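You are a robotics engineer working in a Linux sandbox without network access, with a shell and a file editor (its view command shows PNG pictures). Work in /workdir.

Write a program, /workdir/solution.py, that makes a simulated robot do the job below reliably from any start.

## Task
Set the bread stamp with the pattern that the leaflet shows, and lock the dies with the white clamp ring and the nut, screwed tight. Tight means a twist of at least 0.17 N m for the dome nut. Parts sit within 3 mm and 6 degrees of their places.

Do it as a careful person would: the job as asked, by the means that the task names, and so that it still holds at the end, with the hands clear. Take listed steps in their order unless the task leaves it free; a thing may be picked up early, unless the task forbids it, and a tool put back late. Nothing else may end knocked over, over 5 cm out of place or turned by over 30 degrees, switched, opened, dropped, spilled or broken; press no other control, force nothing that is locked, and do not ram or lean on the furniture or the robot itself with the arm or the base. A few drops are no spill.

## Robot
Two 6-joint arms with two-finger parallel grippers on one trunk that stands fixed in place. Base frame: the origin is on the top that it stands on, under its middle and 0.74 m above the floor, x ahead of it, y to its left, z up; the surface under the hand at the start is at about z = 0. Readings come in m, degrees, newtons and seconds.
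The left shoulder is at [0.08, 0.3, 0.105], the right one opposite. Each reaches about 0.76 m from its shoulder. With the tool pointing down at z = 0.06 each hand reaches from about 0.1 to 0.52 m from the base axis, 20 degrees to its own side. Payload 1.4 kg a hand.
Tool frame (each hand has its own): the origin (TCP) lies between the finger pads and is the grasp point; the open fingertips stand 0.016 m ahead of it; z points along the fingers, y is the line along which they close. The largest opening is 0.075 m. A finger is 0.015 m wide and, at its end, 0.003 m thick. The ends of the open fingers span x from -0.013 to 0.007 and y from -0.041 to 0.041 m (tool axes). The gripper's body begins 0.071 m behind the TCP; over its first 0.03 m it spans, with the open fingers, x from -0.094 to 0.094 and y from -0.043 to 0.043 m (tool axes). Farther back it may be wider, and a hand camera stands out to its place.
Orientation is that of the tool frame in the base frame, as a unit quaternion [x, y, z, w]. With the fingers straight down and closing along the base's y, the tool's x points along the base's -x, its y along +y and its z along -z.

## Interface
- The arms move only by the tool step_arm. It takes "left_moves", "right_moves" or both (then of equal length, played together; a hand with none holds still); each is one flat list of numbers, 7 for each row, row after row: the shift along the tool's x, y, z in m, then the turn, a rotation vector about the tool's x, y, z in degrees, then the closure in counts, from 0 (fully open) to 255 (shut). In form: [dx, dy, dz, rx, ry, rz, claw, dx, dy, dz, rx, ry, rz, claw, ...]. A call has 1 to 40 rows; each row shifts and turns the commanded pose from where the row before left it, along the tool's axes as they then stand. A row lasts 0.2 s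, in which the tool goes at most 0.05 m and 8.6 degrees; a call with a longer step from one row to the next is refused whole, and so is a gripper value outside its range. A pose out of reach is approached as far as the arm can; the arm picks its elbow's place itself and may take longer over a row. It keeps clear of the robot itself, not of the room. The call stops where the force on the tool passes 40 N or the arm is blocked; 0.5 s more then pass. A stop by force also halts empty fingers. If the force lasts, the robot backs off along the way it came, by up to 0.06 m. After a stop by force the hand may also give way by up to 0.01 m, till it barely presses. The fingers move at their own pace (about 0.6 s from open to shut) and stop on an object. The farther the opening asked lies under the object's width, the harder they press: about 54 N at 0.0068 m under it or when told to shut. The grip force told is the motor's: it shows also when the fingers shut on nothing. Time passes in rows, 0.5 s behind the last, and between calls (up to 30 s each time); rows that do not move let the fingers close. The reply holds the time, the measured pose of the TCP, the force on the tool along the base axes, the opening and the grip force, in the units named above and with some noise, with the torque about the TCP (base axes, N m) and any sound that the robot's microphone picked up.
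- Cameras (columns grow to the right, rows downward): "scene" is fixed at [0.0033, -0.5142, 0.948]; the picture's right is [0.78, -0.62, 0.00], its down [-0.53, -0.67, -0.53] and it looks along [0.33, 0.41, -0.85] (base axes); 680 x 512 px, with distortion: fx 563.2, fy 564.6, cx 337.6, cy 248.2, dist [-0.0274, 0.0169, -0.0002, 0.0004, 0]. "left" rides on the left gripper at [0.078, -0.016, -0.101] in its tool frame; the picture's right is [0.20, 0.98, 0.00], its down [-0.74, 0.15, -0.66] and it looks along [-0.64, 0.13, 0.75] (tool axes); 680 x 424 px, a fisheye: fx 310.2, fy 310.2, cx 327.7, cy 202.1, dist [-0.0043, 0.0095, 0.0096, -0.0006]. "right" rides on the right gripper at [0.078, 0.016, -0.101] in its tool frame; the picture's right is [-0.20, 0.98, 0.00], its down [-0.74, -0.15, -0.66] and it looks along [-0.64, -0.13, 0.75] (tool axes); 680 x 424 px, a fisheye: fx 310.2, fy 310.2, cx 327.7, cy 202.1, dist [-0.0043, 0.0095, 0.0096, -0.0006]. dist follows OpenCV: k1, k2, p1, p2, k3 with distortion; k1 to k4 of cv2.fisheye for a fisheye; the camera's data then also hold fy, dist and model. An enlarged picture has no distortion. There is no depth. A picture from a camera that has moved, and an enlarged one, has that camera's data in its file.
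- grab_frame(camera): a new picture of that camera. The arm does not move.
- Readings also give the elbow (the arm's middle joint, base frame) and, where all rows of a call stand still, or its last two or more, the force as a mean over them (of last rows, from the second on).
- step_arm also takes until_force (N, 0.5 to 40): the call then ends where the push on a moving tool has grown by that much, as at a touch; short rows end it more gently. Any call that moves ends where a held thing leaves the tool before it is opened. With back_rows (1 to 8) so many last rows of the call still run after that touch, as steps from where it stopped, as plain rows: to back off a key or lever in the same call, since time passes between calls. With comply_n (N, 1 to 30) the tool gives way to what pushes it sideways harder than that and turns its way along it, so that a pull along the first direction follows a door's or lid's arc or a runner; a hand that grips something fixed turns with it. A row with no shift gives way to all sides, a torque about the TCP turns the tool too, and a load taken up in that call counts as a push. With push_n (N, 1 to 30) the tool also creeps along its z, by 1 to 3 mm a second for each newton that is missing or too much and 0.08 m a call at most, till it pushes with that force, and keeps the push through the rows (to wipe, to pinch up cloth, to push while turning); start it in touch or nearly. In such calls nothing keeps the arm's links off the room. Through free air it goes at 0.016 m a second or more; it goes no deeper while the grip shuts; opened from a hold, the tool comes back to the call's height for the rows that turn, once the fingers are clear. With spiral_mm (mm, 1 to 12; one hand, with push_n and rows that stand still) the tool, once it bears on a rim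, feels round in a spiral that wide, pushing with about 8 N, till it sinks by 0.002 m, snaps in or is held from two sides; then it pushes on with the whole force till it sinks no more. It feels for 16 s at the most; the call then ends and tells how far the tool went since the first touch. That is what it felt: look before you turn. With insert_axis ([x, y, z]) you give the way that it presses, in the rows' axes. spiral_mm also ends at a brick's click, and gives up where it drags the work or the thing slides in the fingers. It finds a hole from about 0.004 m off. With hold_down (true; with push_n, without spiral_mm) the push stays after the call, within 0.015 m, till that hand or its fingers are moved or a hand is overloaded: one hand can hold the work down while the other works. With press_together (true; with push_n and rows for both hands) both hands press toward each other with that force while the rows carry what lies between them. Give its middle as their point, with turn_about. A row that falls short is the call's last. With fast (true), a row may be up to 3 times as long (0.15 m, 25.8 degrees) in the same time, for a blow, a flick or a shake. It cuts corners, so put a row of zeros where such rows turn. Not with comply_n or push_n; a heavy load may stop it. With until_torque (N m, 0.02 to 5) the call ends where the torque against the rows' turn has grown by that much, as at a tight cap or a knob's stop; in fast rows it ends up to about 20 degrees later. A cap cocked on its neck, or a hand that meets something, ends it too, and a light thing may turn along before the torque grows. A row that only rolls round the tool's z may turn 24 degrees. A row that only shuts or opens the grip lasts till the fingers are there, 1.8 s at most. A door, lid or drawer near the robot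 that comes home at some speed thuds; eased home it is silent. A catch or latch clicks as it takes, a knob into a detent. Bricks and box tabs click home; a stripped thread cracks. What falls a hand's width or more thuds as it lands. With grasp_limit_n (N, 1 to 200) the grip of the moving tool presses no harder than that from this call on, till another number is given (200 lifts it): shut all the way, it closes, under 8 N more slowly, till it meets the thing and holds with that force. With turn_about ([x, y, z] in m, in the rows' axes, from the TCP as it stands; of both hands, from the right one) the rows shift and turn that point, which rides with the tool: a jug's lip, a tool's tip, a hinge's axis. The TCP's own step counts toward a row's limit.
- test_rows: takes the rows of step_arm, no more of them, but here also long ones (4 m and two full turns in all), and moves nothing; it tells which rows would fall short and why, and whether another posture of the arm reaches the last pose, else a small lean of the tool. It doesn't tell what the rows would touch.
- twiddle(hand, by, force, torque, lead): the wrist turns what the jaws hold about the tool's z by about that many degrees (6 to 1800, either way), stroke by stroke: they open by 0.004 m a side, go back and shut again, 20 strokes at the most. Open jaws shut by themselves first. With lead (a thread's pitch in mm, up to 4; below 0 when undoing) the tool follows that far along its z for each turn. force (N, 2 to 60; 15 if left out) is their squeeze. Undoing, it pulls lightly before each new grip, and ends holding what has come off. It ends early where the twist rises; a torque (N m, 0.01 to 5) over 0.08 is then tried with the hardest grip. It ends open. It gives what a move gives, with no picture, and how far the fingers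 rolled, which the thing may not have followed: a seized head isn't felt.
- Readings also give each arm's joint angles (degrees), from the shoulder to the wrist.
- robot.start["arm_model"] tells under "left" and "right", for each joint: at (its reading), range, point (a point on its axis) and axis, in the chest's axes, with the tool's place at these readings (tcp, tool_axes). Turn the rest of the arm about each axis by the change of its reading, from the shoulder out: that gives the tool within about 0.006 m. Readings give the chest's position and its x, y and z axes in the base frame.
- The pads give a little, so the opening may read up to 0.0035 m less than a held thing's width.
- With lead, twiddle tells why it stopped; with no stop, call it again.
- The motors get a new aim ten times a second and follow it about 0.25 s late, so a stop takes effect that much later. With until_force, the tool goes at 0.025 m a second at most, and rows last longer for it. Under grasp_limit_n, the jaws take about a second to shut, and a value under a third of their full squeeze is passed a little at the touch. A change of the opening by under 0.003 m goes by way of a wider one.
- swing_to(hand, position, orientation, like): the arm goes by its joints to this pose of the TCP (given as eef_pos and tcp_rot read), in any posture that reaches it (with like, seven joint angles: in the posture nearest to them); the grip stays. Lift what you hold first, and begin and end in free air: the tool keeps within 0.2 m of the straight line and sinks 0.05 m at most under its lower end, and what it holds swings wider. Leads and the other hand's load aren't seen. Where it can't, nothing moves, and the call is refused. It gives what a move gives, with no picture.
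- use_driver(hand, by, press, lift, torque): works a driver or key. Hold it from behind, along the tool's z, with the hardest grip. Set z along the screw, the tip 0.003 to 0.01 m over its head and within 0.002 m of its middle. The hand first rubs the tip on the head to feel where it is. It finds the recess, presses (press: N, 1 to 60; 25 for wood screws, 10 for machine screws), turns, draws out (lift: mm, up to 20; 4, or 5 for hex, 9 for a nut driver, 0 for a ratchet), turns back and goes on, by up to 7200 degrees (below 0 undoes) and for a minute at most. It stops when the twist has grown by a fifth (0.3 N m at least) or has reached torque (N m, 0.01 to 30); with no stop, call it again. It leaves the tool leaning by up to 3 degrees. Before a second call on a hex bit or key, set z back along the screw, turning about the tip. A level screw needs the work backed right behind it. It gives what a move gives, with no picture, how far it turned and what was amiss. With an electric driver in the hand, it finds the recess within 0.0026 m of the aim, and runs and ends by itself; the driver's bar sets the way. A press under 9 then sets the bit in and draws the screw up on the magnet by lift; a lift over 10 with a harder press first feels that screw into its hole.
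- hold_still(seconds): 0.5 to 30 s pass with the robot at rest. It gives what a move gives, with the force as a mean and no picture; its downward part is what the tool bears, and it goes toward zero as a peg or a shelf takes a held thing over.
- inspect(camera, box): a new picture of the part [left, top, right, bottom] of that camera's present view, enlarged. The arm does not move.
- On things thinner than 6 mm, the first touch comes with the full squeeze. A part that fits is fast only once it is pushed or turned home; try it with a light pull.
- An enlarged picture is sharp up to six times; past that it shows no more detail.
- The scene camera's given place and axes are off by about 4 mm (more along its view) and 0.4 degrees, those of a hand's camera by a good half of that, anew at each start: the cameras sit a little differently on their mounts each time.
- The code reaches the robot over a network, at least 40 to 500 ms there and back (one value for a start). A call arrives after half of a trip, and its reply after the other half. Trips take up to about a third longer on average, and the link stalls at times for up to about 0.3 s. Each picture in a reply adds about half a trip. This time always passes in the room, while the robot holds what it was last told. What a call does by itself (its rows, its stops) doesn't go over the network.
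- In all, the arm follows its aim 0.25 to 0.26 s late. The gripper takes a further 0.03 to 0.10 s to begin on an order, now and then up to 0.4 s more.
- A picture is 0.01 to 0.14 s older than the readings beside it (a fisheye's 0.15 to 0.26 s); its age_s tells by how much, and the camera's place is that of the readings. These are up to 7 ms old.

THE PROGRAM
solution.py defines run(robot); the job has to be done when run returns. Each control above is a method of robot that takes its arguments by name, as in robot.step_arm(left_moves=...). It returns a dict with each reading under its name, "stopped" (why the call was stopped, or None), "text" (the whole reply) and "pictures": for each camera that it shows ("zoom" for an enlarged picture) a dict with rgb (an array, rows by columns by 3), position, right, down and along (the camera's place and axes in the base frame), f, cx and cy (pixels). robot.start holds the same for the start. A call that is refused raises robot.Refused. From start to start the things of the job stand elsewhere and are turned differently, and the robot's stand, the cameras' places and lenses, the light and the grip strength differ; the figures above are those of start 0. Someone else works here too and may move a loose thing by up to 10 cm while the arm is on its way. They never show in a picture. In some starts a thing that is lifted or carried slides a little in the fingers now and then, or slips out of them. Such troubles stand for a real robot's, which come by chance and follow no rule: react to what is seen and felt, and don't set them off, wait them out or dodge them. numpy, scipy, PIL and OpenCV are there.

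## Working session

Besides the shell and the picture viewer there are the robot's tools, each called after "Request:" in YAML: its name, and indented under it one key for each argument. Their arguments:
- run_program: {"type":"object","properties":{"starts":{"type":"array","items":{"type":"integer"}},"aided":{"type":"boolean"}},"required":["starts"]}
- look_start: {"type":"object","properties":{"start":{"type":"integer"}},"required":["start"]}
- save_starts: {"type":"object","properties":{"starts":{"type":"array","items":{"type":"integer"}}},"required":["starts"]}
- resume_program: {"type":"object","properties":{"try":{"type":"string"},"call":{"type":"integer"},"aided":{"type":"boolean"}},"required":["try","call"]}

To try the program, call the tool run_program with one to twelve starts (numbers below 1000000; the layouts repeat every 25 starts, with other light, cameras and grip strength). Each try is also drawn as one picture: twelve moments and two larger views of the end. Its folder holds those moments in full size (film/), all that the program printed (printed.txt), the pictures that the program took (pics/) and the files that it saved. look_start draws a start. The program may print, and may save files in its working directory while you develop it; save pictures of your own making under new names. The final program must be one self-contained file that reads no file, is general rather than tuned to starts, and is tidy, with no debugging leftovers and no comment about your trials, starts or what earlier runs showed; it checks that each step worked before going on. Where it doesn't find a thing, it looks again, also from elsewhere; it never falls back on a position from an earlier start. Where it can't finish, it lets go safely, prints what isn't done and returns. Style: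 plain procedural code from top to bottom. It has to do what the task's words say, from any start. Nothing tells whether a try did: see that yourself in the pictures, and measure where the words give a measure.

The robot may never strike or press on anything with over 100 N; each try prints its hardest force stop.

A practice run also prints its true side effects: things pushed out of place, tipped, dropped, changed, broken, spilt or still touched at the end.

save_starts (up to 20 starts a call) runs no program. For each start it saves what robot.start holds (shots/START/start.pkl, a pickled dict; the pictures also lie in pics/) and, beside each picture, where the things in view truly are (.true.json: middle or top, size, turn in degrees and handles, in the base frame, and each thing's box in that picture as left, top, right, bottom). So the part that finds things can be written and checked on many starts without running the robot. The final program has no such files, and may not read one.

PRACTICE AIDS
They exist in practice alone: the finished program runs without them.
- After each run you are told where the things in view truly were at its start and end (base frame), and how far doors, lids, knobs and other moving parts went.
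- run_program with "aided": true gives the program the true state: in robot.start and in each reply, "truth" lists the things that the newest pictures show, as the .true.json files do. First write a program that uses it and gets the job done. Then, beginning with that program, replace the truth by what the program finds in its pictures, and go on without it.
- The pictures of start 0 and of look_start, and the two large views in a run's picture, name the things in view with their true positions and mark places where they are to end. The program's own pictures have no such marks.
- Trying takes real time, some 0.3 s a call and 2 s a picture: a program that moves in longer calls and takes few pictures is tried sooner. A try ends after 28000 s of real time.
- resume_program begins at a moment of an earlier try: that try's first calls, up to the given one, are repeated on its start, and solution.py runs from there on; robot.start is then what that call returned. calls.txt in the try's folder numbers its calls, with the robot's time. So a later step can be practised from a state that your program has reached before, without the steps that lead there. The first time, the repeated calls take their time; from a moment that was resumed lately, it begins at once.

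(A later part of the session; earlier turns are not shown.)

```bash
cd /workdir && cat src/60_survey.py src/70_plan.py
```

```text
# ---------------------------------------------------------------- finding things on the table

CELL = 4 * MM
TABLE_GRID = np.stack(np.meshgrid(np.arange(-0.2, 1.0, CELL), np.arange(-0.9, 0.9, CELL), indexing="ij"), -1)


def open_pixels(job, view):
    """1 where the picture does not show the robot."""
    mask, back = np.ones(view["rgb"].shape[:2], np.float32), inv(view["pose"])
    in_front = [balls((0, 0, 0), (0, 0, 900), 32, 45)]
    for arm in job["arms"]:
        centres, radii = arm_balls(arm, arm["q"], arm["width"])
        in_front.append(np.c_[centres[0], radii])
        if norm((back @ eye_of(arm))[:3, 3]) < 0.02:
            mask[silhouette(view, finger_shape(arm["width"]), inv(arm["mount"])) > 0] = 0
            in_front[-1] = in_front[-1][:LINK_BALLS]
    for ball in np.concatenate(in_front):
        centre = apply(back, ball[:3])
        if centre[2] > 2 * ball[3]:
            radius = int(0.85 * view["f"] * ball[3] / norm(centre))
            cv2.circle(mask, project(view, centre).astype(int).tolist(), radius, 0, -1)
    return mask


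def from_above(view, images, height, grid):
    """The images as they lie on a level plane at that height; 0 outside the view."""
    seen = apply(inv(view["pose"]), np.dstack([grid, np.full(grid.shape[:2], height)]))
    pixels = project(view, seen)
    inside = in_picture(view, pixels) & (seen[..., 2] > 0.02)
    return [sample(image, pixels) * inside for image in images]


def disc(radius, hole=-1):
    r = np.hypot(*np.ogrid[-int(radius):int(radius) + 1, -int(radius):int(radius) + 1])
    kernel = ((r <= radius) & (r > hole)).astype(np.float32)
    return kernel / kernel.sum()


def spots(job, view, colour, radius, height, centre, within):
    """Places within that distance of centre where a patch of that colour and size lies at that height, the clearest first."""
    free, back = open_pixels(job, view), inv(view["pose"])
    known = [(SHAPES[part["kind"]], part["pose"]) for part in job["parts"] if part["state"] == "set"]
    for shape, T in known + [(LEAFLET, job["leaflet"])]:
        if T is not None and apply(back @ T, corners(shape))[:, 2].min() > 0.02:
            free[silhouette(view, shape, back @ T) > 0] = 0
    images = [likeness(view, colour if colour in HUES else "grey"), free, view["hsv"][..., 2]]
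    like, free, value = from_above(view, images, height, TABLE_GRID)
    if colour == "white":
        usual = cv2.medianBlur((value * 200).clip(0, 255).astype(np.uint8), 23) / 200
        like = like * ramp(value / (usual + 0.02), 1.03, 1.35).astype(np.float32)
    inside = cv2.filter2D(like * free, -1, disc(radius / CELL)) / (cv2.filter2D(free, -1, disc(radius / CELL)) + 0.3)
    score = inside - 1.5 * cv2.filter2D(like * (free if colour in HUES else 1), -1, disc(2.4 * radius / CELL, 1.6 * radius / CELL))
    score[norm(TABLE_GRID - centre[:2], axis=2) > within] = 0
    found = []
    while len(found) < 4 and score.max() > 0.15:
        found.append(np.r_[TABLE_GRID[np.unravel_index(score.argmax(), score.shape)], height])
        score[norm(TABLE_GRID - found[-1][:2], axis=2) < 1.8 * radius] = 0
    return found


def on_level(eye, T, height, centre=(0, 0, 0)):
    """The pose T (camera frame), slid along the line of sight till its centre is at that height, and set level."""
    seen = eye @ T
    ray = apply(seen, centre) - eye[:3, 3]
    place = eye[:3, 3] + ray * (height - eye[2, 3]) / ray[2]
    return shift(*place) @ spin(2, bearing(seen[:, 0])) @ shift(*-np.array(centre))


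# ---------------------------------------------------------------- the leaflet

SHEET = shift(0, -0.0965, 0.005) @ spin(0, 60)  # x to the right and y up the page, from the middle of its lower edge
PANELS = np.array([-152, -51, 50, 150.5])  # mm; two rows of four pictures
PANEL_ROWS = (190, 63)
TOP_VIEW = (150.3, 63.3)
STEP_ICONS = [(-14, 255), (85.7, 253), (187, 255)]
DIES = ("leaf die", "sun die", "ring die", "block die")


def on_sheet(points):
    return apply(SHEET, level(np.array(points, float), 0))


def leaflet_shape():
    page = rectangle(210, 148.5) + [0, 148.5]
    frames = [rectangle(50, 65) + [x, y] for x in (-151.5, -50.5, 50.2, 151) for y in (202, 70.5)]
    edges = [loop(on_sheet(outline)) for outline in [page, circle(45.2, 36) + TOP_VIEW, *frames]]
    return [piece("paper", [solid(on_sheet(page) + [0, 0.003, 0], on_sheet(page), slack=1)], edges)]


LEAFLET = leaflet_shape()


def leaflet_guesses(job, view):
    """Poses at which two rows of coloured pictures on pale paper would explain the view, the best first."""
    between = np.r_[PANELS - 50, 201]
    rows = [(y, np.r_[PANELS - 27, PANELS + 27], 1) for y in PANEL_ROWS]
    rows += [(y, between, 0) for y in (225, 148, 103, 15)] + [(250, PANELS - 15, 0), (282, np.arange(20, 200, 40), 0)]
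    grid, rgb = TABLE_GRID[::2, ::2], cv2.GaussianBlur(view["rgb"], (0, 0), 1)
    images = [np.sqrt(rgb.min(2) / 255), ramp(view["hsv"][..., 1], 0.1, 0.4), open_pixels(job, view)]
    maps = []
    for y, _, _ in rows:
        pale, coloured, free = from_above(view, images, on_sheet([[0, y]])[0, 2], grid)
        maps.append(cv2.blur(np.dstack([free, coloured * free, pale * free, pale * pale * free]).astype(np.float32), (2, 2)))
    guesses = []
    for heading in range(-180, 180, 5):
        sums = np.zeros((2, *maps[0].shape), np.float32)
        for (y, xs, inked), layer in zip(rows, maps):
            for point in apply(spin(2, heading), on_sheet([[x, y] for x in xs])):
                sums[inked] += np.roll(layer, -np.round(point[:2] / (2 * CELL)).astype(int), (0, 1))
        count = sums[..., 0] + 1e-3
        coloured, pale, square = (sums[..., k] / count for k in (1, 2, 3))
        score = coloured[1] - coloured[0] + 2 * (pale[0] - pale[1]) - 2 * np.sqrt(abs(square[0] - pale[0] ** 2))
        score *= np.sqrt(count[0] * count[1]) / (np.sqrt(count[0] * count[1]) + 8)
        score[grid @ spin(2, heading)[:2, 1] < 0.25] = -np.inf  # the page faces the robot
        best = np.unravel_index(score.argmax(), score.shape)
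        guesses.append((score[best], shift(*grid[best], 0) @ spin(2, heading)))
    return [T for _, T in sorted(guesses, key=lambda guess: -guess[0])[:6]]


def fit_leaflet(view, guess, reaches):
    """The page's frames repeat, so it is also tried up to one picture to either side."""
    fits = [(x, fit(view, LEAFLET, guess @ shift(x, 0, 0), (), (0.01, 2), reaches)) for x in np.linspace(-0.1, 0.1, 9)]
    return max(fits, key=lambda found: found[1][1] - 0.3 * abs(found[0]))[1]


def find_leaflet(job, camera):
    view = look(job, camera)
    view["open"] = open_pixels(job, view)
    guesses = [inv(view["pose"]) @ T for T in leaflet_guesses(job, view)]
    T = best_fit(view, LEAFLET, guesses, (), spread=(0.01, 2), reaches=(10, 5, 3))[0]
    T, share = fit_leaflet(view, T, (7, 5, 3))
    trace_fit("leaflet", view, LEAFLET, T, (), share, (view["pose"] @ T)[:3, 3] / MM, turn_of(view["pose"] @ T))
    if share > 0.45:
        read_leaflet(job, camera, view["pose"] @ T)


def read_leaflet(job, camera, guess):
    """Measure the leaflet's pose, and read the dies that it shows: six in the top view, and one for each step."""
    view = look(job, camera, apply(guess, corners(LEAFLET) * [1.25, 1, 1]))
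    view["open"] = open_pixels(job, view)
    T, share = fit_leaflet(view, inv(view["pose"]) @ guess, (16, 8, 4, 3))
    trace_fit("page", view, LEAFLET, T, (), share, (view["pose"] @ T)[:3, 3] / MM, turn_of(view["pose"] @ T))
    if share < 0.5:
        return
    before, job["leaflet"] = job["leaflet"], on_level(view["pose"], T, 0.13, (0, -0.02, 0.13))
    if before is None or abs((inv(before) @ job["leaflet"])[0, 3]) > 0.04:
        job["printed"] = [None] * 9
    for index, centre in enumerate(np.r_[circle(29, 6) + TOP_VIEW, STEP_ICONS]):
        pixels = project(view, apply(T, on_sheet(np.r_[circle(2, 6), circle(5, 12)] + centre)))[None]
        shares = [sample(likeness(view, SHAPES[kind][0]["colour"]), pixels).mean() for kind in DIES]
        if in_picture(view, pixels).all() and sample(view["open"], pixels).min() > 0.5 and 2 * max(shares) - sum(shares) > 0.6:
            job["printed"][index] = DIES[np.argmax(shares)]
    trace("printed", job["printed"])


# ---------------------------------------------------------------- the first look round

def find_head(job, camera):
    for place in spots(job, look(job, camera), "brown", 0.05, HEAD_HEIGHT + 0.004, np.array([0.3, 0]), 0.5):
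        view = look(job, camera, around(place, 0.1))
        view["open"], shape = open_pixels(job, view), SHAPES["head"]
        slid = align(view, shape, [inv(view["pose"]) @ shift(*place[:2], HEAD_HEIGHT)], (), 0.04)[0]
        T, share = best_fit(view, shape, slid @ spin(2, np.arange(0, 60, 7.5)), (), good=1)
        trace_fit("find head", view, shape, T, (), share, (view["pose"] @ T)[:3, 3] / MM, turn_of(view["pose"] @ T))
        if share > FOUND and tilt_of(view["pose"] @ T) < 10:
            job["head"] = on_level(view["pose"], T, HEAD_HEIGHT)
            return


def find_head_and_leaflet(job):
    """Use the scene camera, before and after the arms draw back, and then the hands' cameras as they pan."""
    scene = job["scene"]
    pans = [(arm, side * np.sign(arm["foot"][1])) for side in (-35, -10, -60) for arm in job["arms"]]
    for index, (camera, pan) in enumerate([(scene, 0), (scene, 0), *pans]):
        if index:
            make_room_for(job, camera)
        if pan and not travel(job, camera, PARKED + [pan, 0, 0, 0, 0, 0]):
            continue
        if job["leaflet"] is None or None in job["printed"] and not pan:
            find_leaflet(job, camera)
        if job["head"] is None and index:
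            find_head(job, camera)
        if job["head"] is not None and job["leaflet"] is not None:
            turned = bearing((inv(job["head"]) @ job["leaflet"])[:, 0])
            job["head"] = job["head"] @ spin(2, 60 * round(turned / 60))
            return True
    return False


def learn_arm(job, arm):
    """Look at the head from several sides, to learn the camera's seat and the error of the arm's readings."""
    tried, clearest = [], 0.5
    while len(arm["sightings"]) < 3 and len(tried) < 6 and go_and_face(job, arm, job["head"][:3, 3], 0.2, avoid=tried):
        tried.append(arm["q"])
        if clearest < 0.85:
            mount, share = find_fingers(job, arm)
            if share > clearest:
                arm["mount"], clearest = mount, share
        see_head(job, arm, sure=False)
    trace("error", arm["name"], arm["error"], error_at_home(arm) / MM)
    return len(arm["sightings"]) > 1


def agree_on_origin(job):
    """The arms know better than the scene camera where the base is: move all that is known to suit them."""
    change = shift(*-np.mean([error_at_home(arm)[:2] for arm in job["arms"]], 0), 0)
    job.update(head=change @ job["head"], leaflet=change @ job["leaflet"])
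    job["scene"]["pose"] = change @ job["scene"]["pose"]
    for arm in job["arms"]:
        arm["sightings"] = [(q, seen, change @ place, weight) for q, seen, place, weight in arm["sightings"]]
        calibrate(arm)
    job["table"] += [job["head"][:2, 3], job["leaflet"][:2, 3]]


def read_steps(job):
    """What goes where, in the leaflet's order: (kind, pocket) for the dies, then clamp ring and nut. Or None."""
    tried = []
    for arm in job["arms"] * 3:
        if None in job["printed"]:
            page = job["leaflet"] @ SHEET
            if go_and_face(job, arm, apply(page, [0.08, 0.15, 0]), 0.28, page[:3, 2], tried):
                tried.append(arm["q"])
                read_leaflet(job, arm, job["leaflet"])
    pattern, order = job["printed"][:6], job["printed"][6:]
    if None in pattern:
        return None
    pockets = sorted(range(6), key=lambda pocket: (order + pattern).index(pattern[pocket]))
    return [(pattern[pocket], pocket) for pocket in pockets] + [("clamp ring", None), ("nut", None)]


# ---------------------------------------------------------------- finding the parts

def nearest_arm(job, place):
    return min(job["arms"], key=lambda arm: norm(arm["foot"] - place))


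def missing(job, wanted):
    return [kind for kind, number in wanted.items() if sum(part["kind"] == kind for part in job["parts"]) < number]


def scan(job, camera, wanted):
    """Add the parts that this camera shows to those known, till there are as many of each kind as wanted."""
    wide, centre = look(job, camera), job["head"][:3, 3]
    for kind in missing(job, wanted):
        shape, radius = SHAPES[kind], 0.012 if kind == "nut" else 0.018
        places = spots(job, wide, shape[0]["colour"], radius, 0.01, centre, 0.65)
        if kind in job["fallen"] and camera is not job["scene"]:
            places = spots(job, wide, shape[0]["colour"], radius, HEAD_HEIGHT + 0.018, centre, 0.06)[:2] + places
        for place in places:
            taken = [apply(part["pose"], MIDDLE) for part in job["parts"] if part["state"] == "loose"]
            if kind not in missing(job, wanted) or any(norm(place - other) < 0.025 for other in taken):
                continue
            view = look(job, camera, around(place, 0.05))
            blockers = blockers_near(job, camera, place)
            T, share = recognise(job, view, kind, place - [0, 0, 0.01], blockers, 0.02)
            seen, coloured = view["pose"] @ T, likeness(view, shape[0]["colour"])[silhouette(view, shape, T) > 0]
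            visible, whole = (len(edge_points(view, shape, T, things, 6)[0]) for things in (blockers, ()))
            trace_fit("scan " + kind, view, shape, T, blockers, share, seen[:3, 3] / MM, bearing(seen[:, 0]), tilt_of(seen), coloured.mean() if share else 0, visible, whole)
            if share < FOUND or coloured.mean() < 0.3 or visible < 0.45 * whole:
                continue
            if tilt_of(seen) < 6 and abs(seen[2, 3]) < 0.035 * T[2, 3]:
                seen = on_level(view["pose"], T, MIDDLE[2], MIDDLE)
            elif kind not in job["fallen"]:
                continue
            known = [part["pose"] for part in job["parts"]] + job["mirages"] * (camera is job["scene"])
            if all(norm((other - seen)[:3, 3]) > 0.008 for other in known):
                job["parts"].append(dict(kind=kind, pose=seen, state="loose"))
                job["table"].append(seen[:2, 3])


def search(job, wanted, near=None):
    """Look till as many parts are known as wanted: near a place if there is one, from afar, and then all round."""
    all_round = [job["head"][:3, 3], *apply(job["head"], level(circle(280, 8)[[0, 4, 6, 7, 5, 1, 3]], -74))]
    close_by, tried = [near] * (near is not None), []
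    for step in close_by + [job["scene"]] + close_by * 2 + job["arms"] + all_round:
        if not missing(job, wanted):
            return True
        if isinstance(step, dict):
            make_room_for(job, job["scene"])
            scan(job, step, wanted)
        elif go_and_face(job, nearest_arm(job, step), step, 0.27, avoid=tried[-2:]):
            tried.append(nearest_arm(job, step)["q"])
            scan(job, nearest_arm(job, step), wanted)
    return not missing(job, wanted)


def find_another(job, kind, near=None):
    return search(job, {kind: 1 + sum(part["kind"] == kind for part in job["parts"])}, near)


def find_again(job, part, near):
    """The part is not where it was thought to be; from now on, its kind may also be found fallen over."""
    trace("LOST", part["kind"], near / MM)
    job["parts"] = [other for other in job["parts"] if other is not part]
    job["mirages"].append(part["pose"])
    job["fallen"].add(part["kind"])
    find_another(job, part["kind"], near)


# ---------------------------------------------------------------- choosing a hand and a grasp

PAD = 11 * MM  # the pads grip this far ahead of the TCP
GRIPS = {  # height of the fingertips (mm), outline between the pads (mm), bearings of the tool
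    "leaf die": (10.3, LEAF_OUTLINE, np.arange(0, 360, 15)),
    "sun die": (10.3, circle(10.42, 8), np.arange(22.5, 360, 45)),
    "ring die": (10.3, circle(9.63, 32), np.arange(0, 360, 22.5)),
    "clamp ring": (3.5, circle(20, 16), np.arange(11.25, 360, 22.5)),
    "nut": (5.5, circle(12, 20), np.arange(9, 360, 18))}


def grasp_from_above(tip, bearings, lean, sway=0):
    """Tool poses on a part's z axis, with the fingers' lowest corner at tip (mm).

    The tool leans about the line of closing, and that line slopes by sway.
    """
    height = tip + 5 * np.cos(np.radians(lean)) + 6 * abs(np.sin(np.radians(lean))) + 0.22 * abs(sway)
    return shift(0, 0, height * MM) @ spin(2, bearings) @ spin(0, sway) @ spin(1, 180 + lean) @ shift(0, 0, -PAD)


def grasps_for(kind):
    """The grasps with which the part can be set: tool poses in its frame, and its width between the pads."""
    tip, outline, bearings = GRIPS[kind]
    widths = np.ptp(spin(2, bearings)[:, :2, 1] @ outline.T, axis=1).round()
    styles = [(tip, lean, 0) for lean in range(-45, 46, 5)]
    styles += [(8.5 if kind == "nut" else tip, lean, sway) for lean in (-45, -50, -54, -58) for sway in range(-20, 21, 10)]
    poses = [grasp_from_above(tip, bearings, lean, sway) for tip, lean, sway in styles]
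    return np.concatenate(poses), np.tile(widths * MM, len(styles))


def righting_grasps(kind):
    """Grasps from the side and from below, for a part that has fallen over. A die may also be taken by its wedge."""
    tip, outline, bearings = GRIPS[kind]
    widths = np.ptp(spin(2, bearings)[:, :2, 1] @ outline.T, axis=1).round()
    if kind in PERIOD:
        found, pinches = [], [((0, 0, hull_of(kind)[:, 2].max() / 2 / MM), bearings, widths)]
    else:
        found = [(grasp_from_above(tip, bearings, lean), widths) for lean in range(-90, 46, 5)]
        pinches = [((-4.4, 0, 4.2), [90, 270], [38, 38]), ((-1.2, -5.9, 4.2), [30, 210], [40, 40]),
                   ((-1.2, 5.9, 4.2), [-30, 150], [40, 40])]
    found += [(shift(*np.array(centre) * MM) @ spin(2, bearings) @ spin(1, lean) @ shift(0, 0, -PAD), widths)
              for centre, bearings, widths in pinches for lean in range(0, 360, 3)]
    return np.concatenate([poses for poses, _ in found]), np.concatenate([widths for _, widths in found]) * MM


def awkwardness(job, arm, tools, q):
    """Costs of leaning, of joints near their ends, of a poor view, and of poses like those that have failed."""
    lean, slant = 180 - tilt_of(tools), 180 - tilt_of(tools @ arm["mount"])
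    cost = (lean / 25) ** 2 + 7 * abs(tools[:, 2, 1]) + 3 * ramp(slant, 50, 85) ** 2
    cost += 1.5 * ramp(joint_room(q), 5, 0) ** 2 + 3 * ramp(q[:, 2], 62, 27) ** 2 + (q[:, 5] / 150) ** 2
    sight = np.linspace((tools @ shift(0, 0, PAD))[:, :3, 3], (tools @ arm["mount"])[:, :3, 3] + [0, 0, 0.02], 8, axis=1)
    cost += 4 * ramp(gap_to([(STAND, job["head"])], sight[:, 2:], 0.0), 0.025, 0.005)
    for T in arm["failed"]:
        alike = (tools[:, :3, :3] * T[:3, :3]).sum((1, 2))
        cost += 2 * ramp(norm((tools - T)[:, :3, 3], axis=1), 0.04, 0.02) * ramp(alike, 2, 3)
    return cost


def grasp_costs(job, arm, part, tools, widths, least_gap=0.0):
    """How awkward each tool pose is for the arm; infinite where it is out of reach or touches something."""
    q, costs = joints_for(arm, tools), np.full(len(tools), np.inf)
    usable = joint_room(q) > -1e-3
    for width in np.unique(widths):
        these = usable & (widths == width)
        if these.any():
            usable[these] = clearance(job, arm, q[these], width, ignore=part) > least_gap
    if usable.any():
        costs[usable] = awkwardness(job, arm, tools[usable], q[usable])
    return costs


def lenient_costs(job, arm, part, tools, width):
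    """Like grasp_costs, but a pose counts as reached if the tool gets within a few degrees of it."""
    reached = tool_at(arm, posture(arm, tools))
    miss = norm(turn_of(reached @ inv(tools)), axis=1) / 4 + norm((reached - tools)[:, :3, 3], axis=1) / (3 * MM)
    return np.where(miss < 1, 2 * miss + grasp_costs(job, arm, part, reached, width, -2 * MM), np.inf)


def free_spots(job, part):
    """Places on the table with room all round, the handiest first: some for both arms, one near each."""
    grid = np.array([[x, y, 0.01] for x in np.arange(0.12, 0.53, 0.02) for y in np.arange(-0.44, 0.45, 0.02)])
    table = ConvexHull(job["table"]).equations
    grid = grid[(grid[:, :2] @ table[:, :2].T + table[:, 2]).max(1) < 0]
    room = gap_to(surroundings(job, part), grid[:, None], 0.0, enough=0.09)
    ranges = np.array([norm((grid - arm["foot"])[:, :2], axis=1) for arm in job["arms"]])
    leaflet = gap_to([(LEAFLET_AND_WALL, job["leaflet"]), (MAST, np.eye(4))], grid[:, None], 0.0, enough=0.13)
    merit, strain, spots = np.where(room > 0.04, 2 * room + leaflet, -np.inf), abs(ranges - 0.3), []
    for cost in (strain.max(0), strain.max(0), strain.max(0), *strain):
        best = np.argmax(merit - cost)
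        if np.isfinite(merit[best]):
            spots.append(grid[best, :2])
            merit[norm(grid - grid[best], axis=1) < 0.07] = -np.inf
    return spots


def table_poses(job, part):
    return [T for spot in free_spots(job, part) for T in shift(*spot, 0) @ spin(2, np.arange(0, 360, 30))]


def with_other_parked(job, arm):
    return dict(job, arms=[other if other is arm else dict(other, q=PARKED) for other in job["arms"]])


def costs_for_both(job, part, tools, widths):
    """The left arm's costs for these tool poses, followed by the right arm's."""
    return np.concatenate([grasp_costs(with_other_parked(job, arm), arm, part, tools, widths) for arm in job["arms"]])


def plan_transfer(job, part, seats):
    """The first move of the cheapest chain that takes the part to one of the seats, if need be by way of the table.

    Returns its cost in all, the arm, the grasp with its width, whether it is direct, and else the stop on the table.
    """
    grasps, widths = grasps_for(part["kind"])
    poor_hold = np.tile(0.75 * ramp(widths - widths.min(), 0, 3 * MM), 2)

    def costs_at(poses, opening):
        return np.array([costs_for_both(job, part, T @ grasps, widths + opening) + poor_hold for T in poses])

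    taking, seating = costs_at([part["pose"]], 10 * MM)[0], 2 * costs_at(job["head"] @ seats, 5 * MM).min(0)
    if np.isinf(taking.min()) or tilt_of(part["pose"]) > 60:
        return plan_righting(job, part)
    stops, onward = [None], seating[None]
    if (taking + seating).min() > 4:
        stops += table_poses(job, part)
        at_stops = costs_at(stops[1:], 10 * MM)
        for _ in range(4):
            onward = np.r_[[seating], at_stops + 4 + (at_stops + onward.min(0)).min(1, keepdims=True)]
    stop, hand, grasp = np.unravel_index(np.argmin(taking + onward), (len(stops), 2, len(grasps)))
    return dict(cost=(taking + onward).min(), part=part, arm=job["arms"][hand], grasp=grasps[grasp],
                width=widths[grasp], direct=stop == 0, stop=stops[stop])


def plan_righting(job, part):
    """A move that takes a fallen part so that it can be set down as nearly upright as may be."""
    grasps, widths = righting_grasps(part["kind"])
    tilt_left = 180 - tilt_of(grasps) - np.where(grasps[:, 2, 0] < 0, 55, 43)
    costs = costs_for_both(job, part, part["pose"] @ grasps, widths + 10 * MM) + np.tile(tilt_left.clip(15) / 2, 2)
    hand, grasp = divmod(np.argmin(costs), len(grasps))
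    return dict(cost=costs.min() + 20, part=part, arm=job["arms"][hand], grasp=grasps[grasp], width=widths[grasp],
                direct=False, stop=None)


def plan_landing(job, arm, wanted):
    """Where to set the held part on the table: as wanted, or else as nearly upright as the hand allows. Or None."""
    part, tool = arm["held"], inv(arm["grip"])
    level_poses = np.array([wanted] * (wanted is not None) + table_poses(job, part))
    for tilt in range(0, 180, 2):
        poses = level_poses @ on_table(part["kind"], turn(*tilt * unit(np.cross((0, 0, 1), tool[:3, 2]))))
        costs = lenient_costs(job, arm, part, poses @ tool, arm["width"] + 12 * MM)
        costs[0] -= 100 * (wanted is not None)
        if np.isfinite(costs.min()):
            return poses[np.argmin(costs)]
    return None


def plan_stroke(job, nut):
    """The arm and the tool poses (nut's frame) for the longest clockwise stroke round the stud, or None."""
    bearings, best, choice = np.arange(360, 0, -STROKE_STEP), 0, None
    for arm in job["arms"]:
        for lean in range(-35, 36, 5):
            tools = grasp_from_above(GRIPS["nut"][0], bearings, lean)
            costs = sum(grasp_costs(with_other_parked(job, arm), arm, nut, job["head"] @ shift(0, 0, z) @ tools,
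                                    NUT_OPENING) for z in (NUT_STARTED, NUT_HOME))
            for first in range(len(tools)):
                length = np.argmin(np.r_[np.isfinite(np.roll(costs, -first))[:25], False])
                merit = (length - 2) / (1 + (lean / 30) ** 2) - np.roll(costs, -first)[:length].sum() / 50
                if merit > best:
                    best, choice = merit, (arm, np.roll(tools, -first, 0)[:length])
    return choice


CLAMP_HOME, NUT_STARTED, NUT_HOME = 8.53 * MM, 24.7 * MM, 18.5 * MM  # heights in the head's frame
NUT_OPENING = 34 * MM
STROKE_STEP = 7.5


def seats_for(kind, pocket):
    """Where the part is let go, in the head's frame; a round one may be turned any way."""
    if pocket is not None:
        return spin(2, [60 * pocket]) @ shift(MOTIF_RADIUS, 0, 0)
    return shift(0, 0, NUT_STARTED if kind == "nut" else 16.5 * MM) @ spin(2, np.arange(0, 360, 15))
```

```bash
cd /workdir && cat src/80_work.py src/90_run.py
```

```text
# ---------------------------------------------------------------- taking a part and setting it down

def held_pose(arm):
    return tool_at(arm, arm["q"]) @ arm["grip"]


def pick(job, plan):
    """Take the part with the planned grasp. False if it lay otherwise than planned, or did not come along."""
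    part, arm, grasp, planned = plan["part"], plan["arm"], plan["grasp"], plan["part"]["pose"]
    make_room_for(job, arm)
    q = posture(arm, planned @ grasp)
    roomy = [extra for extra in (22 * MM, 16 * MM) if clearance(job, arm, q, plan["width"] + extra, part) > 2 * MM]
    set_fingers(job, arm, plan["width"] + max(roomy, default=10 * MM))
    if not travel(job, arm, raised(arm, q, 0.04)):
        arm["failed"].append(planned @ grasp)
        return False
    for reach, heights in ((0.03, (25 * MM, 7 * MM)), (0.008, ())):
        if not see_part(job, arm, part, reach):
            arm["failed"].append(planned @ grasp)
            lift(job, arm, 0.04 * (not heights))
            find_again(job, part, part["pose"][:3, 3])
            return False
        change = inv(planned) @ part["pose"]
        if (norm(change[:3, 3]) > 0.02 or norm(turn_of(change)) > 12
                or np.isinf(lenient_costs(job, arm, part, (part["pose"] @ grasp)[None], arm["width"]))):
            trace("replan")
            lift(job, arm, 0.04 * (not heights))
            return False
        for height in heights:
            glide(job, arm, raised(arm, posture(arm, part["pose"] @ grasp), height))
    pads = shift(0, 0, PAD)
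    settle(job, arm, pads, tool_at(arm, raised(arm, posture(arm, part["pose"] @ grasp), 6 * MM)) @ pads, 1.2 * MM)
    lift(job, arm, (part["pose"] @ grasp @ pads - tool_at(arm, arm["q"]) @ pads)[2, 3])
    trace("  at grasp", offset(tool_at(arm, arm["q"]) @ pads, part["pose"] @ grasp @ pads))
    grip = inv(tool_at(arm, arm["q"])) @ part["pose"]
    set_fingers(job, arm, 0, grasp_limit_n=200)
    trace("closed", arm["width"] / MM, plan["width"] / MM)
    arm.update(held=part, grip=grip)
    part["state"] = "held"
    lift(job, arm, 0.03)
    if see_held(job, arm):
        return True
    arm["failed"].append(planned @ grasp)
    if arm["width"] > 4 * MM:
        lift(job, arm, -0.029)
        job["fallen"].add(part["kind"])
    let_go(job, arm)
    return False


def let_go(job, arm, opening=12 * MM):
    """Open the fingers and draw back. If the part has already left them, find it again."""
    part, gone = arm["held"], arm["width"] < 4 * MM
    part.update(pose=held_pose(arm), state="loose")
    arm["held"] = None
    set_fingers(job, arm, arm["width"] + opening)
    lift(job, arm, 0.04)
    if gone:
        place = part["pose"][:3, 3]
        find_again(job, part, np.r_[place[:2], HEAD_HEIGHT * (norm((place - job["head"][:3, 3])[:2]) < 0.06)])
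    return not gone


def put_down(job, arm, wanted):
    """Set the held part on the table, in the wanted pose if the arm gets there, or else as best it can."""
    part = arm["held"]
    for _ in range(4):
        goal, before = plan_landing(job, arm, wanted), arm["grip"]
        if goal is None:
            break
        arrived = travel(job, arm, raised(arm, posture(arm, goal @ inv(before)), 0.03))
        trace("landing", goal[:3, 3] / MM, tilt_of(goal), arrived)
        if not see_held(job, arm) or arrived and norm(turn_of(arm["grip"] @ inv(before))) < 8:
            break
        if not arrived:
            wanted = None
            arm["failed"].append(goal @ inv(before))
    if arm["width"] > 4 * MM:
        height = apply(held_pose(arm), hull_of(part["kind"]))[:, 2].min()
        glide(job, arm, raised(arm, arm["q"], -height - 1.5 * MM), 0.005, until_force=20)
    if tilt_of(held_pose(arm)) > 10:
        job["fallen"].add(part["kind"])
    trace("  released", tilt_of(held_pose(arm)), apply(held_pose(arm), hull_of(part["kind"]))[:, 2].min() / MM, arm["force"])
    if let_go(job, arm) and not see_part(job, arm, part, 0.025):
        find_again(job, part, part["pose"][:3, 3])


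def lower_onto(job, arm, head, seat):
    """Lower the held part to its seat. If it does not get there, raise it again and return False."""
    height = (inv(head @ seat) @ held_pose(arm))[2, 3]
    glide(job, arm, raised(arm, arm["q"], -height - 1.5 * MM), 0.004)
    seen = see_head(job, arm, learn=False)
    left = inv((head if seen is None else seen) @ seat) @ held_pose(arm)
    trace("  down", left[:3, 3] / MM, turn_of(left), arm["force"], "tool", (arm["grip"] @ inv(left))[:3, :3] @ left[:3, 3] / MM)
    if left[2, 3] < (2.5 if arm["held"]["kind"] in PERIOD else 1.8) * MM:
        return True
    lift(job, arm, height - (inv(head @ seat) @ held_pose(arm))[2, 3])
    return False


def insert(job, arm, seats):
    """Line the held part up just over a seat and lower it. If that fails, it ends held clear of the head."""
    entry, hover = (STUD_TOP - 1 * MM, STUD_TOP + 4 * MM) if arm["held"]["kind"] in PERIOD else (6 * MM, 12.5 * MM)
    head, asides = job["head"], [(0, 0), (0, 0), *circle(1, 4) * MM]
    for attempt in range(20):
        costs = lenient_costs(job, arm, arm["held"], job["head"] @ seats @ inv(arm["grip"]), arm["width"] + 6 * MM)
        if np.isinf(costs.min()) or not asides:
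            break
        q = posture(arm, head @ shift(*asides[0], entry - seats[0, 2, 3]) @ seats @ inv(arm["grip"]))
        best = np.argmin(costs + abs(q - arm["q"]).max(1) * (0.3 if attempt else 0.003))
        over = raised(arm, q[best], hover - entry)
        goal = tool_at(arm, over) @ arm["grip"]
        off, lean = offset(held_pose(arm), goal), tilt_of(inv(goal) @ held_pose(arm))
        trace("  off", off, lean)
        if not attempt or norm(off[:2]) > 8 or max(lean, abs(off[3])) > 10:
            if not travel(job, arm, raised(arm, q[best], 0.042 - entry)):
                break
        elif abs(off[2]) > 8 or lean > 2.5:
            glide(job, arm, raised(arm, over, 1.5 * MM))
        elif settle(job, arm, arm["grip"], goal, 0.55 * MM) and norm(off[:2]) < 3:
            if lower_onto(job, arm, head, seats[best]):
                return arm["width"] > 4 * MM
            asides.pop(0)
        head = see_head(job, arm) if see_held(job, arm) else None
        if head is None:
            break
    arm["failed"].append(tool_at(arm, arm["q"]))
    job["fallen"].add(arm["held"]["kind"])
    lift(job, arm, 0.02)
    return False


def is_seated(job, arm, part, seat):
    """Check a part that was let go over its seat, if need be from a second side. If it is not in, it counts as loose."""
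    kind = part["kind"]
    rest = shift(0, 0, CLAMP_HOME) if kind == "clamp ring" else seat
    part.update(pose=job["head"] @ rest, state="set")
    for second_look in (False, True):
        if second_look:
            go_and_face(job, arm, part["pose"][:3, 3], 0.17, avoid=[arm["q"]])
        head, seen = see_on_head(job, arm, part)
        if seen is not None:
            off, sight = offset(rest, seen)[:3], unit((inv(head) @ eye_of(arm) - seen)[:3, 3])
            if norm(np.cross(off, sight)) < 1.8 and off[2] < 2.2 and tilt_of(seen) < (6 if kind == "nut" else 3.5):
                part["pose"] = job["head"] @ (shift(0, 0, rest[2, 3]) @ spin(2, bearing(seen[:, 0])) if kind in PERIOD else rest)
                return True
    part["state"] = "loose"
    if seen is None:
        find_again(job, part, job["head"][:3, 3])
    else:
        part["pose"] = job["head"] @ seen
    return False


def set_part(job, kind, pocket):
    """Bring a part of that kind to its seat on the head. Returns the part, or None."""
    seats = seats_for(kind, pocket)
    for _ in range(30):
        loose = [part for part in job["parts"] if part["kind"] == kind and part["state"] == "loose"]
        if not loose:
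            if not find_another(job, kind):
                return None
            continue
        in_the_way = [part for part in loose if part["pose"][2, 3] > 0.05]
        plan = min((plan_transfer(job, part, seats) for part in in_the_way or loose), key=lambda plan: plan["cost"])
        part, arm = plan["part"], plan["arm"]
        trace("PLAN", kind, pocket, arm["name"], plan["cost"], "lean", 180 - tilt_of(plan["grasp"]), part["pose"][:3, 3] / MM, tilt_of(part["pose"]), "" if plan["direct"] else "relay")
        if np.isinf(plan["cost"]):
            find_again(job, part, part["pose"][:3, 3])
        elif pick(job, plan):
            if plan["direct"] and insert(job, arm, seats):
                if let_go(job, arm, 7 * MM) and is_seated(job, arm, part, seats[0]):
                    return part
            elif arm["width"] > 4 * MM:
                put_down(job, arm, plan["stop"])
            else:
                let_go(job, arm)
    return None


# ---------------------------------------------------------------- screwing the nut down

PITCH = 1 * MM
TWIST = 0.3  # N m beyond the wrist's friction; well over the 0.17 N m that count as tight


def stroke_postures(arm, head, height, tools):
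    sinking = np.array([shift(0, 0, height - PITCH * STROKE_STEP / 360 * k) for k in range(len(tools))])
    return posture(arm, head @ sinking @ tools)


def tighten(job, arm, path, friction):
    """Turn on in small steps with the hardest grip. True once the nut has twice borne the twist at rest."""
    set_fingers(job, arm, 0, grasp_limit_n=200)
    borne = 0
    for q in along(path, 4.5):
        drive(job, arm, [q, q, q, q])
        trace("  twist", arm["moment"][2] * 100, arm["width"] / MM, (arm["q"] - arm["aim"])[5])
        borne += arm["moment"][2] > friction + TWIST
        if borne == 2:
            drive(job, arm, [arm["q"]])
            return True
    return False


def screw_down(job, nut):
    """Turn the nut stroke by stroke till it bears on the clamp ring, then tighten it. False if that fails."""
    choice = plan_stroke(job, nut)
    if choice is None:
        return False
    (arm, tools), head, height = choice, job["head"], (inv(job["head"]) @ nut["pose"])[2, 3]
    trace("STROKE", arm["name"], len(tools), 180 - tilt_of(tools[0]))
    make_room_for(job, arm)
    set_fingers(job, arm, NUT_OPENING)
    if not travel(job, arm, raised(arm, stroke_postures(arm, head, height, tools)[0], 0.03)):
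        return False
    drag, stalls, tight, turned = [], 0, False, 0
    while not tight and stalls < 4 and turned < 10 * 360:
        for _ in range(1 if turned else 2):
            head, seen = see_on_head(job, arm, nut)
            if seen is None or norm(seen[:2, 3]) > 3 * MM:
                lift(job, arm, 0.04)
                return False
            height = np.clip(seen[2, 3], NUT_HOME, STUD_TOP)
            nut["pose"] = job["head"] @ shift(0, 0, height)
            path = stroke_postures(arm, head, height, tools)
            glide(job, arm, path[0])
        if stalls and height < NUT_HOME + (1 + stalls / 2) * MM:
            tight = tighten(job, arm, path, np.clip(np.median(drag or [0.1]), 0.03, 0.25))
        else:
            set_fingers(job, arm, 0, grasp_limit_n=20)
            stalls = 0 if drive(job, arm, path[1:], until_torque=0.13) else stalls + 1
            drag += [arm["moment"][2]] * (not stalls)
        done = np.argmin(abs(path - arm["q"]).max(1))
        turned += max(done * STROKE_STEP, 60)
        trace("  stroke", turned, height / MM, stalls, arm["width"] / MM, arm["force"], arm["moment"] * 100)
        set_fingers(job, arm, NUT_OPENING)
        if not tight:
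            drive(job, arm, paced(arm, [arm["aim"], *path[done::-1]], 0.03))
            set_aim(job, arm, path[0])
    lift(job, arm, 0.04)
    return tight


# ---------------------------------------------------------------- the job

def new_camera(start, name):
    grey = grey_of(start["pictures"][name])
    lens = make_view(start["pictures"][name], grey)
    return dict(name=name, grey=grey, lens=lens, pose=lens["pose"])


def new_arm(start, name):
    camera = new_camera(start, name)
    read = pose(Rotation.from_quat(start[name + "_tcp_rot"]).as_matrix(), start[name + "_eef_pos"])
    foot, mount = np.array([0.06, 0.3 if name == "left" else -0.3, 0.105]), inv(read) @ camera["pose"]
    q, width = solve(foot, read), start[name + "_width"]
    return dict(camera, foot=foot, mirror=np.array([-1, 1, 1, 1, -1, -1]) if name == "left" else 1, told_mounts=[mount],
                mount=mount, error=np.zeros(9), sightings=[], home=q, q=q, aim=q, width=width, asked_width=width,
                held=None, grip=None, failed=[])


def assemble(job):
    """Do the job. Returns what is left undone, or None."""
    if not find_head_and_leaflet(job):
        return "nothing is set: the stamp head or the leaflet was not found"
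    if not all(learn_arm(job, arm) for arm in job["arms"]):
        return "nothing is set: a hand's camera could not make out the stamp head"
    agree_on_origin(job)
    steps = read_steps(job)
    if steps is None:
        return "nothing is set: the leaflet could not be read"
    search(job, {**{kind: max(2, job["printed"][:6].count(kind)) for kind in DIES}, "clamp ring": 1, "nut": 1})
    trace("SURVEY", job["head"][:3, 3] / MM, bearing(job["head"][:, 0]), job["leaflet"][:3, 3] / MM, len(job["parts"]))
    for index, (kind, pocket) in enumerate(steps):
        part = set_part(job, kind, pocket)
        if part is None:
            return "not set: " + ", ".join(kind for kind, _ in steps[index:])
    for _ in range(4):
        if screw_down(job, part):
            return None
        if not is_seated(job, nearest_arm(job, job["head"][:3, 3]), part, inv(job["head"]) @ part["pose"]):
            part = set_part(job, "nut", None)
            if part is None:
                return "the nut is not on the stud"
    return "the nut is not tight"


def withdraw(job, arm):
    """Let go of whatever the hand has, and take it well clear of the work."""
    if arm["held"] is not None:
        put_down(job, arm, None)
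    elif arm["asked_width"] == 0:
        set_fingers(job, arm, NUT_OPENING)
        lift(job, arm, 0.04)
    park(job, arm)


def run(robot):
    robot = trace_robot(robot)
    start = robot.start
    arms = [new_arm(start, "left"), new_arm(start, "right")]
    job = dict(robot=robot, arms=arms, scene=new_camera(start, "scene"), head=None, leaflet=None, printed=[None] * 9,
               parts=[], fallen=set(), mirages=[], table=[arm["foot"][:2] for arm in arms])
    try:
        undone = assemble(job)
    except robot.Refused as refusal:
        undone = f"the stamp is unfinished, because the robot refused a move ({refusal})"
    for arm in arms:
        try:
            withdraw(job, arm)
        except robot.Refused:
            undone = undone or f"the {arm['name']} hand is not drawn back"
    trace("END", undone)
    print(f"Not done: {undone}." if undone else "The dies are set and locked, and the nut is tight.")
```

```bash
cd /workdir && ls; ls tries 2>/dev/null | tail -12; cat dev/lib.py; cat dev/trace.py; cat dev/eA.py; cat dev/l.sh; cat dev/ed.py; cat dev/p1.py
```

```text
__pycache__
build.sh
dev
pics
runs
shots
solution.py
src
start0
import glob,os,json,pickle,time,sys
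def trace(*a,**k): pass
trace_fit=trace_move=trace_truth=trace
for f in sorted(glob.glob('/workdir/src/*.py')): exec(compile(open(f).read(),f,'exec'))
np.set_printoptions(precision=1,suppress=True,linewidth=200)
def truth(s):
    T={}
    for s2 in (s%25,s%25+25):
        for c in ['scene','right','left']:
            if s2<40:
                for t in json.load(open(f'/workdir/shots/{s2}/pics/000_{c}.true.json'))['things']: T[(t['name'],tuple(t['centre']))]=t
    return list(T.values())
def dev_arm(start,name):
    p=start['pictures'][name]; grey=grey_of(p); lens=make_view(p,grey)
    read=pose(Rotation.from_quat(start[name+'_tcp_rot']).as_matrix(),start[name+'_eef_pos']); foot=np.array([.06,.3 if name=='left' else -.3,.105])
    q=solve(foot,read); M=inv(read)@lens['pose']
    return dict(name=name,foot=foot,lens=lens,grey=grey,told_mounts=[M],mount=M,error=np.zeros(9),sightings=[],home=q,q=q,aim=q,width=FULL_WIDTH,asked_width=FULL_WIDTH,held=None,grip=None,failed=[])
def true_job(s):
    st=pickle.load(open(f'/workdir/shots/{s}/start.pkl','rb'))
    job=dict(arms=[dev_arm(st,n) for n in('left','right')],parts=[],start=st)
    for t in truth(s):
        P=shift(*t['centre'][:2],0)@spin(2,t['yaw'])
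        if 'head' in t['name']: job['head']=P@shift(0,0,HEAD_HEIGHT)
        elif 'leaflet' in t['name']: job['leaflet']=P
        else: job['parts'].append(dict(kind=t['name'].replace('dome ',''),pose=P@shift(.0044*('die' in t['name']),0,0),state='loose',failed=[]))
    job['table']=[p['pose'][:2,3] for p in job['parts']]+[a['foot'][:2] for a in job['arms']]+[job['leaflet'][:2,3]]
    return job
def stream(path):
    f=open(path,'rb'); C=[]
    while True:
        try: C.append(pickle.load(f))
        except Exception: return C
def calls(run): return stream(f'/workdir/runs/{run}/calls.pkl')
_IDX={}
def fits(run):
    F=stream(f'/workdir/runs/{run}/fits.pkl')
    for f in F:
        f['run']=run
        for b in f['blockers']:
            for p in b[0]: p.setdefault('domes',())
    return F
def view_of(f):
    run=f['run']; d=f'/workdir/runs/{run}/pics/'
    if run not in _IDX:
        _IDX[run]=[(j[:-5],json.load(open(j))) for j in sorted(glob.glob(d+'*.json')) if 'true' not in j]
        _IDX[run,'g']={c:grey_of(dict(rgb=cv2.imread(d+f'000_{c}.png')[:,:,::-1])) for c in('scene','left','right')}
    v=f['view']
    name,j=min(_IDX[run],key=lambda e:abs(e[1]['f']-v['f'])+abs(e[1]['cx']-v['cx'])+abs(e[1]['cy']-v['cy'])+1000*norm(np.array(e[1]['position'])-v['position']))
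    rgb=cv2.imread(name+'.png')[:,:,::-1]
    grey=v.get('cast',_IDX[run,'g']['scene' if v['position'][2]>.7 else 'right'])
    return dict(make_view(dict(v,rgb=rgb),grey),pose=v['pose'])
def draw(view,shape,T,blockers,text=''):
    im=view['rgb'][:,:,::-1].clip(0,255).astype(np.uint8).copy()
    P,A,O=edge_points(view,shape,T,blockers,5)
    if len(P):
        n,off,w=edge_matches(view,shape,T,P,A,O,3); t=(w/(1+(off/1.08)**2)**2).max(1)
        for u,k in zip(project(view,apply(T,P)),t): cv2.circle(im,tuple(np.round(u*16).astype(int)),20,(255,255,0) if k>.12 else (255,0,255),-1,cv2.LINE_AA,4)
    cv2.putText(im,text,(5,25),0,.8,(255,0,255),2); return im
def sheet(I,size=400,cols=4):
    I=[cv2.resize(i,None,fx=size/max(i.shape),fy=size/max(i.shape),interpolation=cv2.INTER_AREA) for i in I]
    I=[np.pad(i,((0,size-i.shape[0]),(0,size-i.shape[1]),(0,0))) for i in I]
    while len(I)%cols: I.append(I[0]*0)
    cv2.imwrite('/workdir/dev/a.jpg',np.vstack([np.hstack(I[i:i+cols]) for i in range(0,len(I),cols)]))
import sys,time,pickle,os,cv2,numpy as np
np.set_printoptions(precision=1,suppress=True,linewidth=200)
TR=dict(f=open('out.txt','w'),n=0,t=0,t0=time.time(),calls=0,fits=open('fits.pkl','wb'),log=open('calls.pkl','wb'))
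def trace(*a):
    print(f"[{TR['calls']} {TR['t']:.0f}s]",*[round(float(x),2) if isinstance(x,(float,np.floating)) else x for x in a],file=TR['f'],flush=True)
def trace_move(arm,reply,n):
    if reply['stopped'] or abs(arm['q']-arm['aim']).max()>3 or 'sound' in reply['text'].lower():
        trace('  MOVE',arm['name'],n,reply['stopped'],'dq',arm['q']-arm['aim'],'q',arm['q'],'F',arm['force'],[l for l in reply['text'].split('\n') if not l.startswith(('left_','right_','chest','time','left joints','right joints'))])
def trace_fit(tag,view,shape,T,blockers,share,*more):
    TR['n']+=1
    trace(f" fit#{TR['n']}",tag,share,*more)
    im=view['rgb'][:,:,::-1].clip(0,255).astype(np.uint8).copy()
    pickle.dump(dict(n=TR['n'],tag=tag,T=T,shape=shape,blockers=blockers,share=share,call=view.get('call'),view={k:v for k,v in view.items() if np.size(v)<100}),TR['fits']); TR['fits'].flush()
    for u in project(view,apply(T,edge_points(view,shape,T,blockers,6)[0])): cv2.circle(im,tuple(np.round(u*16).astype(int)),16,(255,255,0),-1,cv2.LINE_AA,4)
    cv2.putText(im,f"{TR['n']} {tag} {share:.2f}",(5,25),0,.8,(255,0,255),2)
    cv2.imwrite(f"f{TR['n']:03d}.jpg",im)
def trace_robot(robot):
    class R:
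        def __getattr__(s,k):
            f=getattr(robot,k)
            if k in('start','Refused'): return f
            def g(**kw):
                TR['calls']+=1
                r=f(**kw); TR['t']=r.get('time',TR['t']); TR['last']=r
                for p in (r.get('pictures') or {}).values(): p['call']=TR['calls']
                pickle.dump((TR['calls'],k,kw,{a:b for a,b in r.items() if a!='pictures'},{n:{a:b for a,b in p.items() if a!='rgb'} for n,p in (r.get('pictures') or {}).items()}),TR['log']); TR['log'].flush()
                if r.get('truth'): TR['truth']=r['truth']
                return r
            return g
    return R()
def trace_truth(name,near=None):
    T=TR.get('truth') or []
    T=T['things'] if isinstance(T,dict) else T
    trace('   truth',[(t['centre'],t['yaw'],t['tilt']) for t in T if name in t['name'] and (near is None or np.linalg.norm(np.array(t['centre'])-near)<.06)])


def assemble(job):
    if not find_head_and_leaflet(job) or not all(learn_arm(job, arm) for arm in job["arms"]): return 'survey'
    agree_on_origin(job)
    trace(read_steps(job))
    search(job, {**{kind: 2 for kind in DIES}, "clamp ring": 1, "nut": 1})
    trace("SURVEY", job["head"][:3, 3] / MM, bearing(job["head"][:, 0]), job["leaflet"][:3, 3] / MM, len(job["parts"]))
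    rng=np.random.default_rng(int(job['head'][0,3]*1e6))
    for kind in rng.permutation(['nut','leaf die','sun die','ring die','clamp ring']):
        kind=str(kind)
        if TR['t']>620: break
        seats=seats_for(kind,0 if 'die' in kind else None)
        plan=min((plan_transfer(job,p,seats) for p in job['parts'] if p['kind']==kind),key=lambda p:p['cost'])
        if not pick(job,plan): continue
        arm,part=plan['arm'],plan['part']; others=[p for p in job['parts'] if p is not part]
        spots_=free_spots(job,part)
        P=np.array([shift(*spots_[rng.integers(len(spots_))],rng.uniform(.04,.13))@pose(R) for R in Rotation.random(4000,random_state=rng).as_matrix()])
        c=np.where(np.isfinite(grasp_costs(job,arm,part,P@inv(arm['grip']),.05,.01)),P[:,2,3]*500-tilt_of(P),np.inf)
        for i in np.argsort(c)[:4]:
            if travel(job,arm,joints_for(arm,P[i]@inv(arm['grip']))): break
        trace('DROP',kind,held_pose(arm)[:3,3]/MM,tilt_of(held_pose(arm)))
        set_fingers(job,arm,arm['width']+.012); set_fingers(job,arm,0)
        if arm['width']>.004: set_fingers(job,arm,.07); lift(job,arm,.02); set_fingers(job,arm,0)
        if arm['width']>.004: put_down(job,arm,None)
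        else: let_go(job,arm)
        for _ in range(7):
            P=[p for p in job['parts'] if p['kind']==kind and not any(p is o for o in others)]
            if not P: trace('NOT FOUND'); break
            part=P[0]
            trace('STATE',kind,part['pose'][:3,3]/MM,tilt_of(part['pose']),'down',bearing(-part['pose'][2]))
            if tilt_of(part['pose'])<8: break
            plan=plan_transfer(job,part,seats); arm=plan['arm']
            trace("PLAN", kind, arm["name"], plan["cost"], "lean", 180 - tilt_of(plan["grasp"]), 180-tilt_of(part['pose']@plan['grasp']), plan['width']/MM)
            if np.isinf(plan['cost']): find_again(job, part, part["pose"][:3, 3])
            elif pick(job,plan): put_down(job,arm,plan['stop'])
    return 'experiment'
#!/bin/bash
# l.sh run from to [exclude]
awk -F'[][ ]' -v a=$2 -v b=$3 '$2>=a && $2<=b' /workdir/runs/$1/out.txt | grep -vE "${4:-settle}" | sed -E 's/ +/ /g; s/\[ /[/g; s/ \]/]/g; s/\. / /g' | cut -c1-${W:-170}
import glob,re
def sub(a,b):
    hits=[f for f in glob.glob('/workdir/src/*.py') for _ in range(open(f).read().count(a))]
    if len(hits)!=1: print('!! SUB FAILED',len(hits),a[:70]); return
    s=open(hits[0]).read(); open(hits[0],'w').write(s.replace(a,b))
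def put(code,name=None):
    """replace a top-level function by code ('' deletes it)"""
    name=name or re.match(r'\s*def (\w+)',code).group(1)
    for f in glob.glob('/workdir/src/*.py'):
        s=open(f).read(); m=re.search(r'^def '+name+r'\(.*?(?=^\S|\Z)',s,re.S|re.M)
        if m:
            open(f,'w').write(s[:m.start()]+(code.strip('\n')+'\n\n\n' if code else '')+s[m.end():]); return
    print('!! PUT FAILED',name)
from lib import *
d4=float(sys.argv[1]); X=[]
for s in range(25):
    job=true_job(s); out=[]; t0=time.time(); X+=[p['pose'][:2,3] for p in job['parts']]
    c=[int(clearance(job,a,along([a['q'],a['q'],PARKED],3),.075).min()*1000) for a in job['arms']]; n=len(job['parts'])
    for a in job['arms']:
        a['error'][3]=d4; a['error'][6:]=(links(a['foot'],a['q'])[3]-tool_at(a,a['q']))[:3,3]*1000
    for kind,k in [('leaf die',0),('leaf die',3),('sun die',1),('sun die',4),('ring die',2),('ring die',5),('clamp ring',None),('nut',None)]:
        P=[p for p in job['parts'] if p['kind']==kind and p['state']=='loose']; S=seats_for(kind,k); o=''
        if not P: out.append('?'); continue
        for i in range(4):
            pl=min((plan_transfer(job,p,S) for p in P),key=lambda p:p['cost']); part=pl['part']
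            if not np.isfinite(pl['cost']): o+='XXX'; break
            o+=pl['arm']['name'][0].upper()+str(int(round(180-tilt_of(pl['grasp']))))
            if pl['stop'] is None: break
            part['pose']=pl['stop']
        part.update(state='set',pose=job['head']@(shift(0,0,.0085) if kind=='clamp ring' else S[0])); out.append(o)
    st=plan_stroke(job,part)
    print(s,n,c,' '.join(out),'|',st and (st[0]['name'][0],(len(st[1])-1)*7.5,int(round(180-tilt_of(st[1][0])))),round(time.time()-t0))
print(np.min(X,0)*100,np.max(X,0)*100)
```

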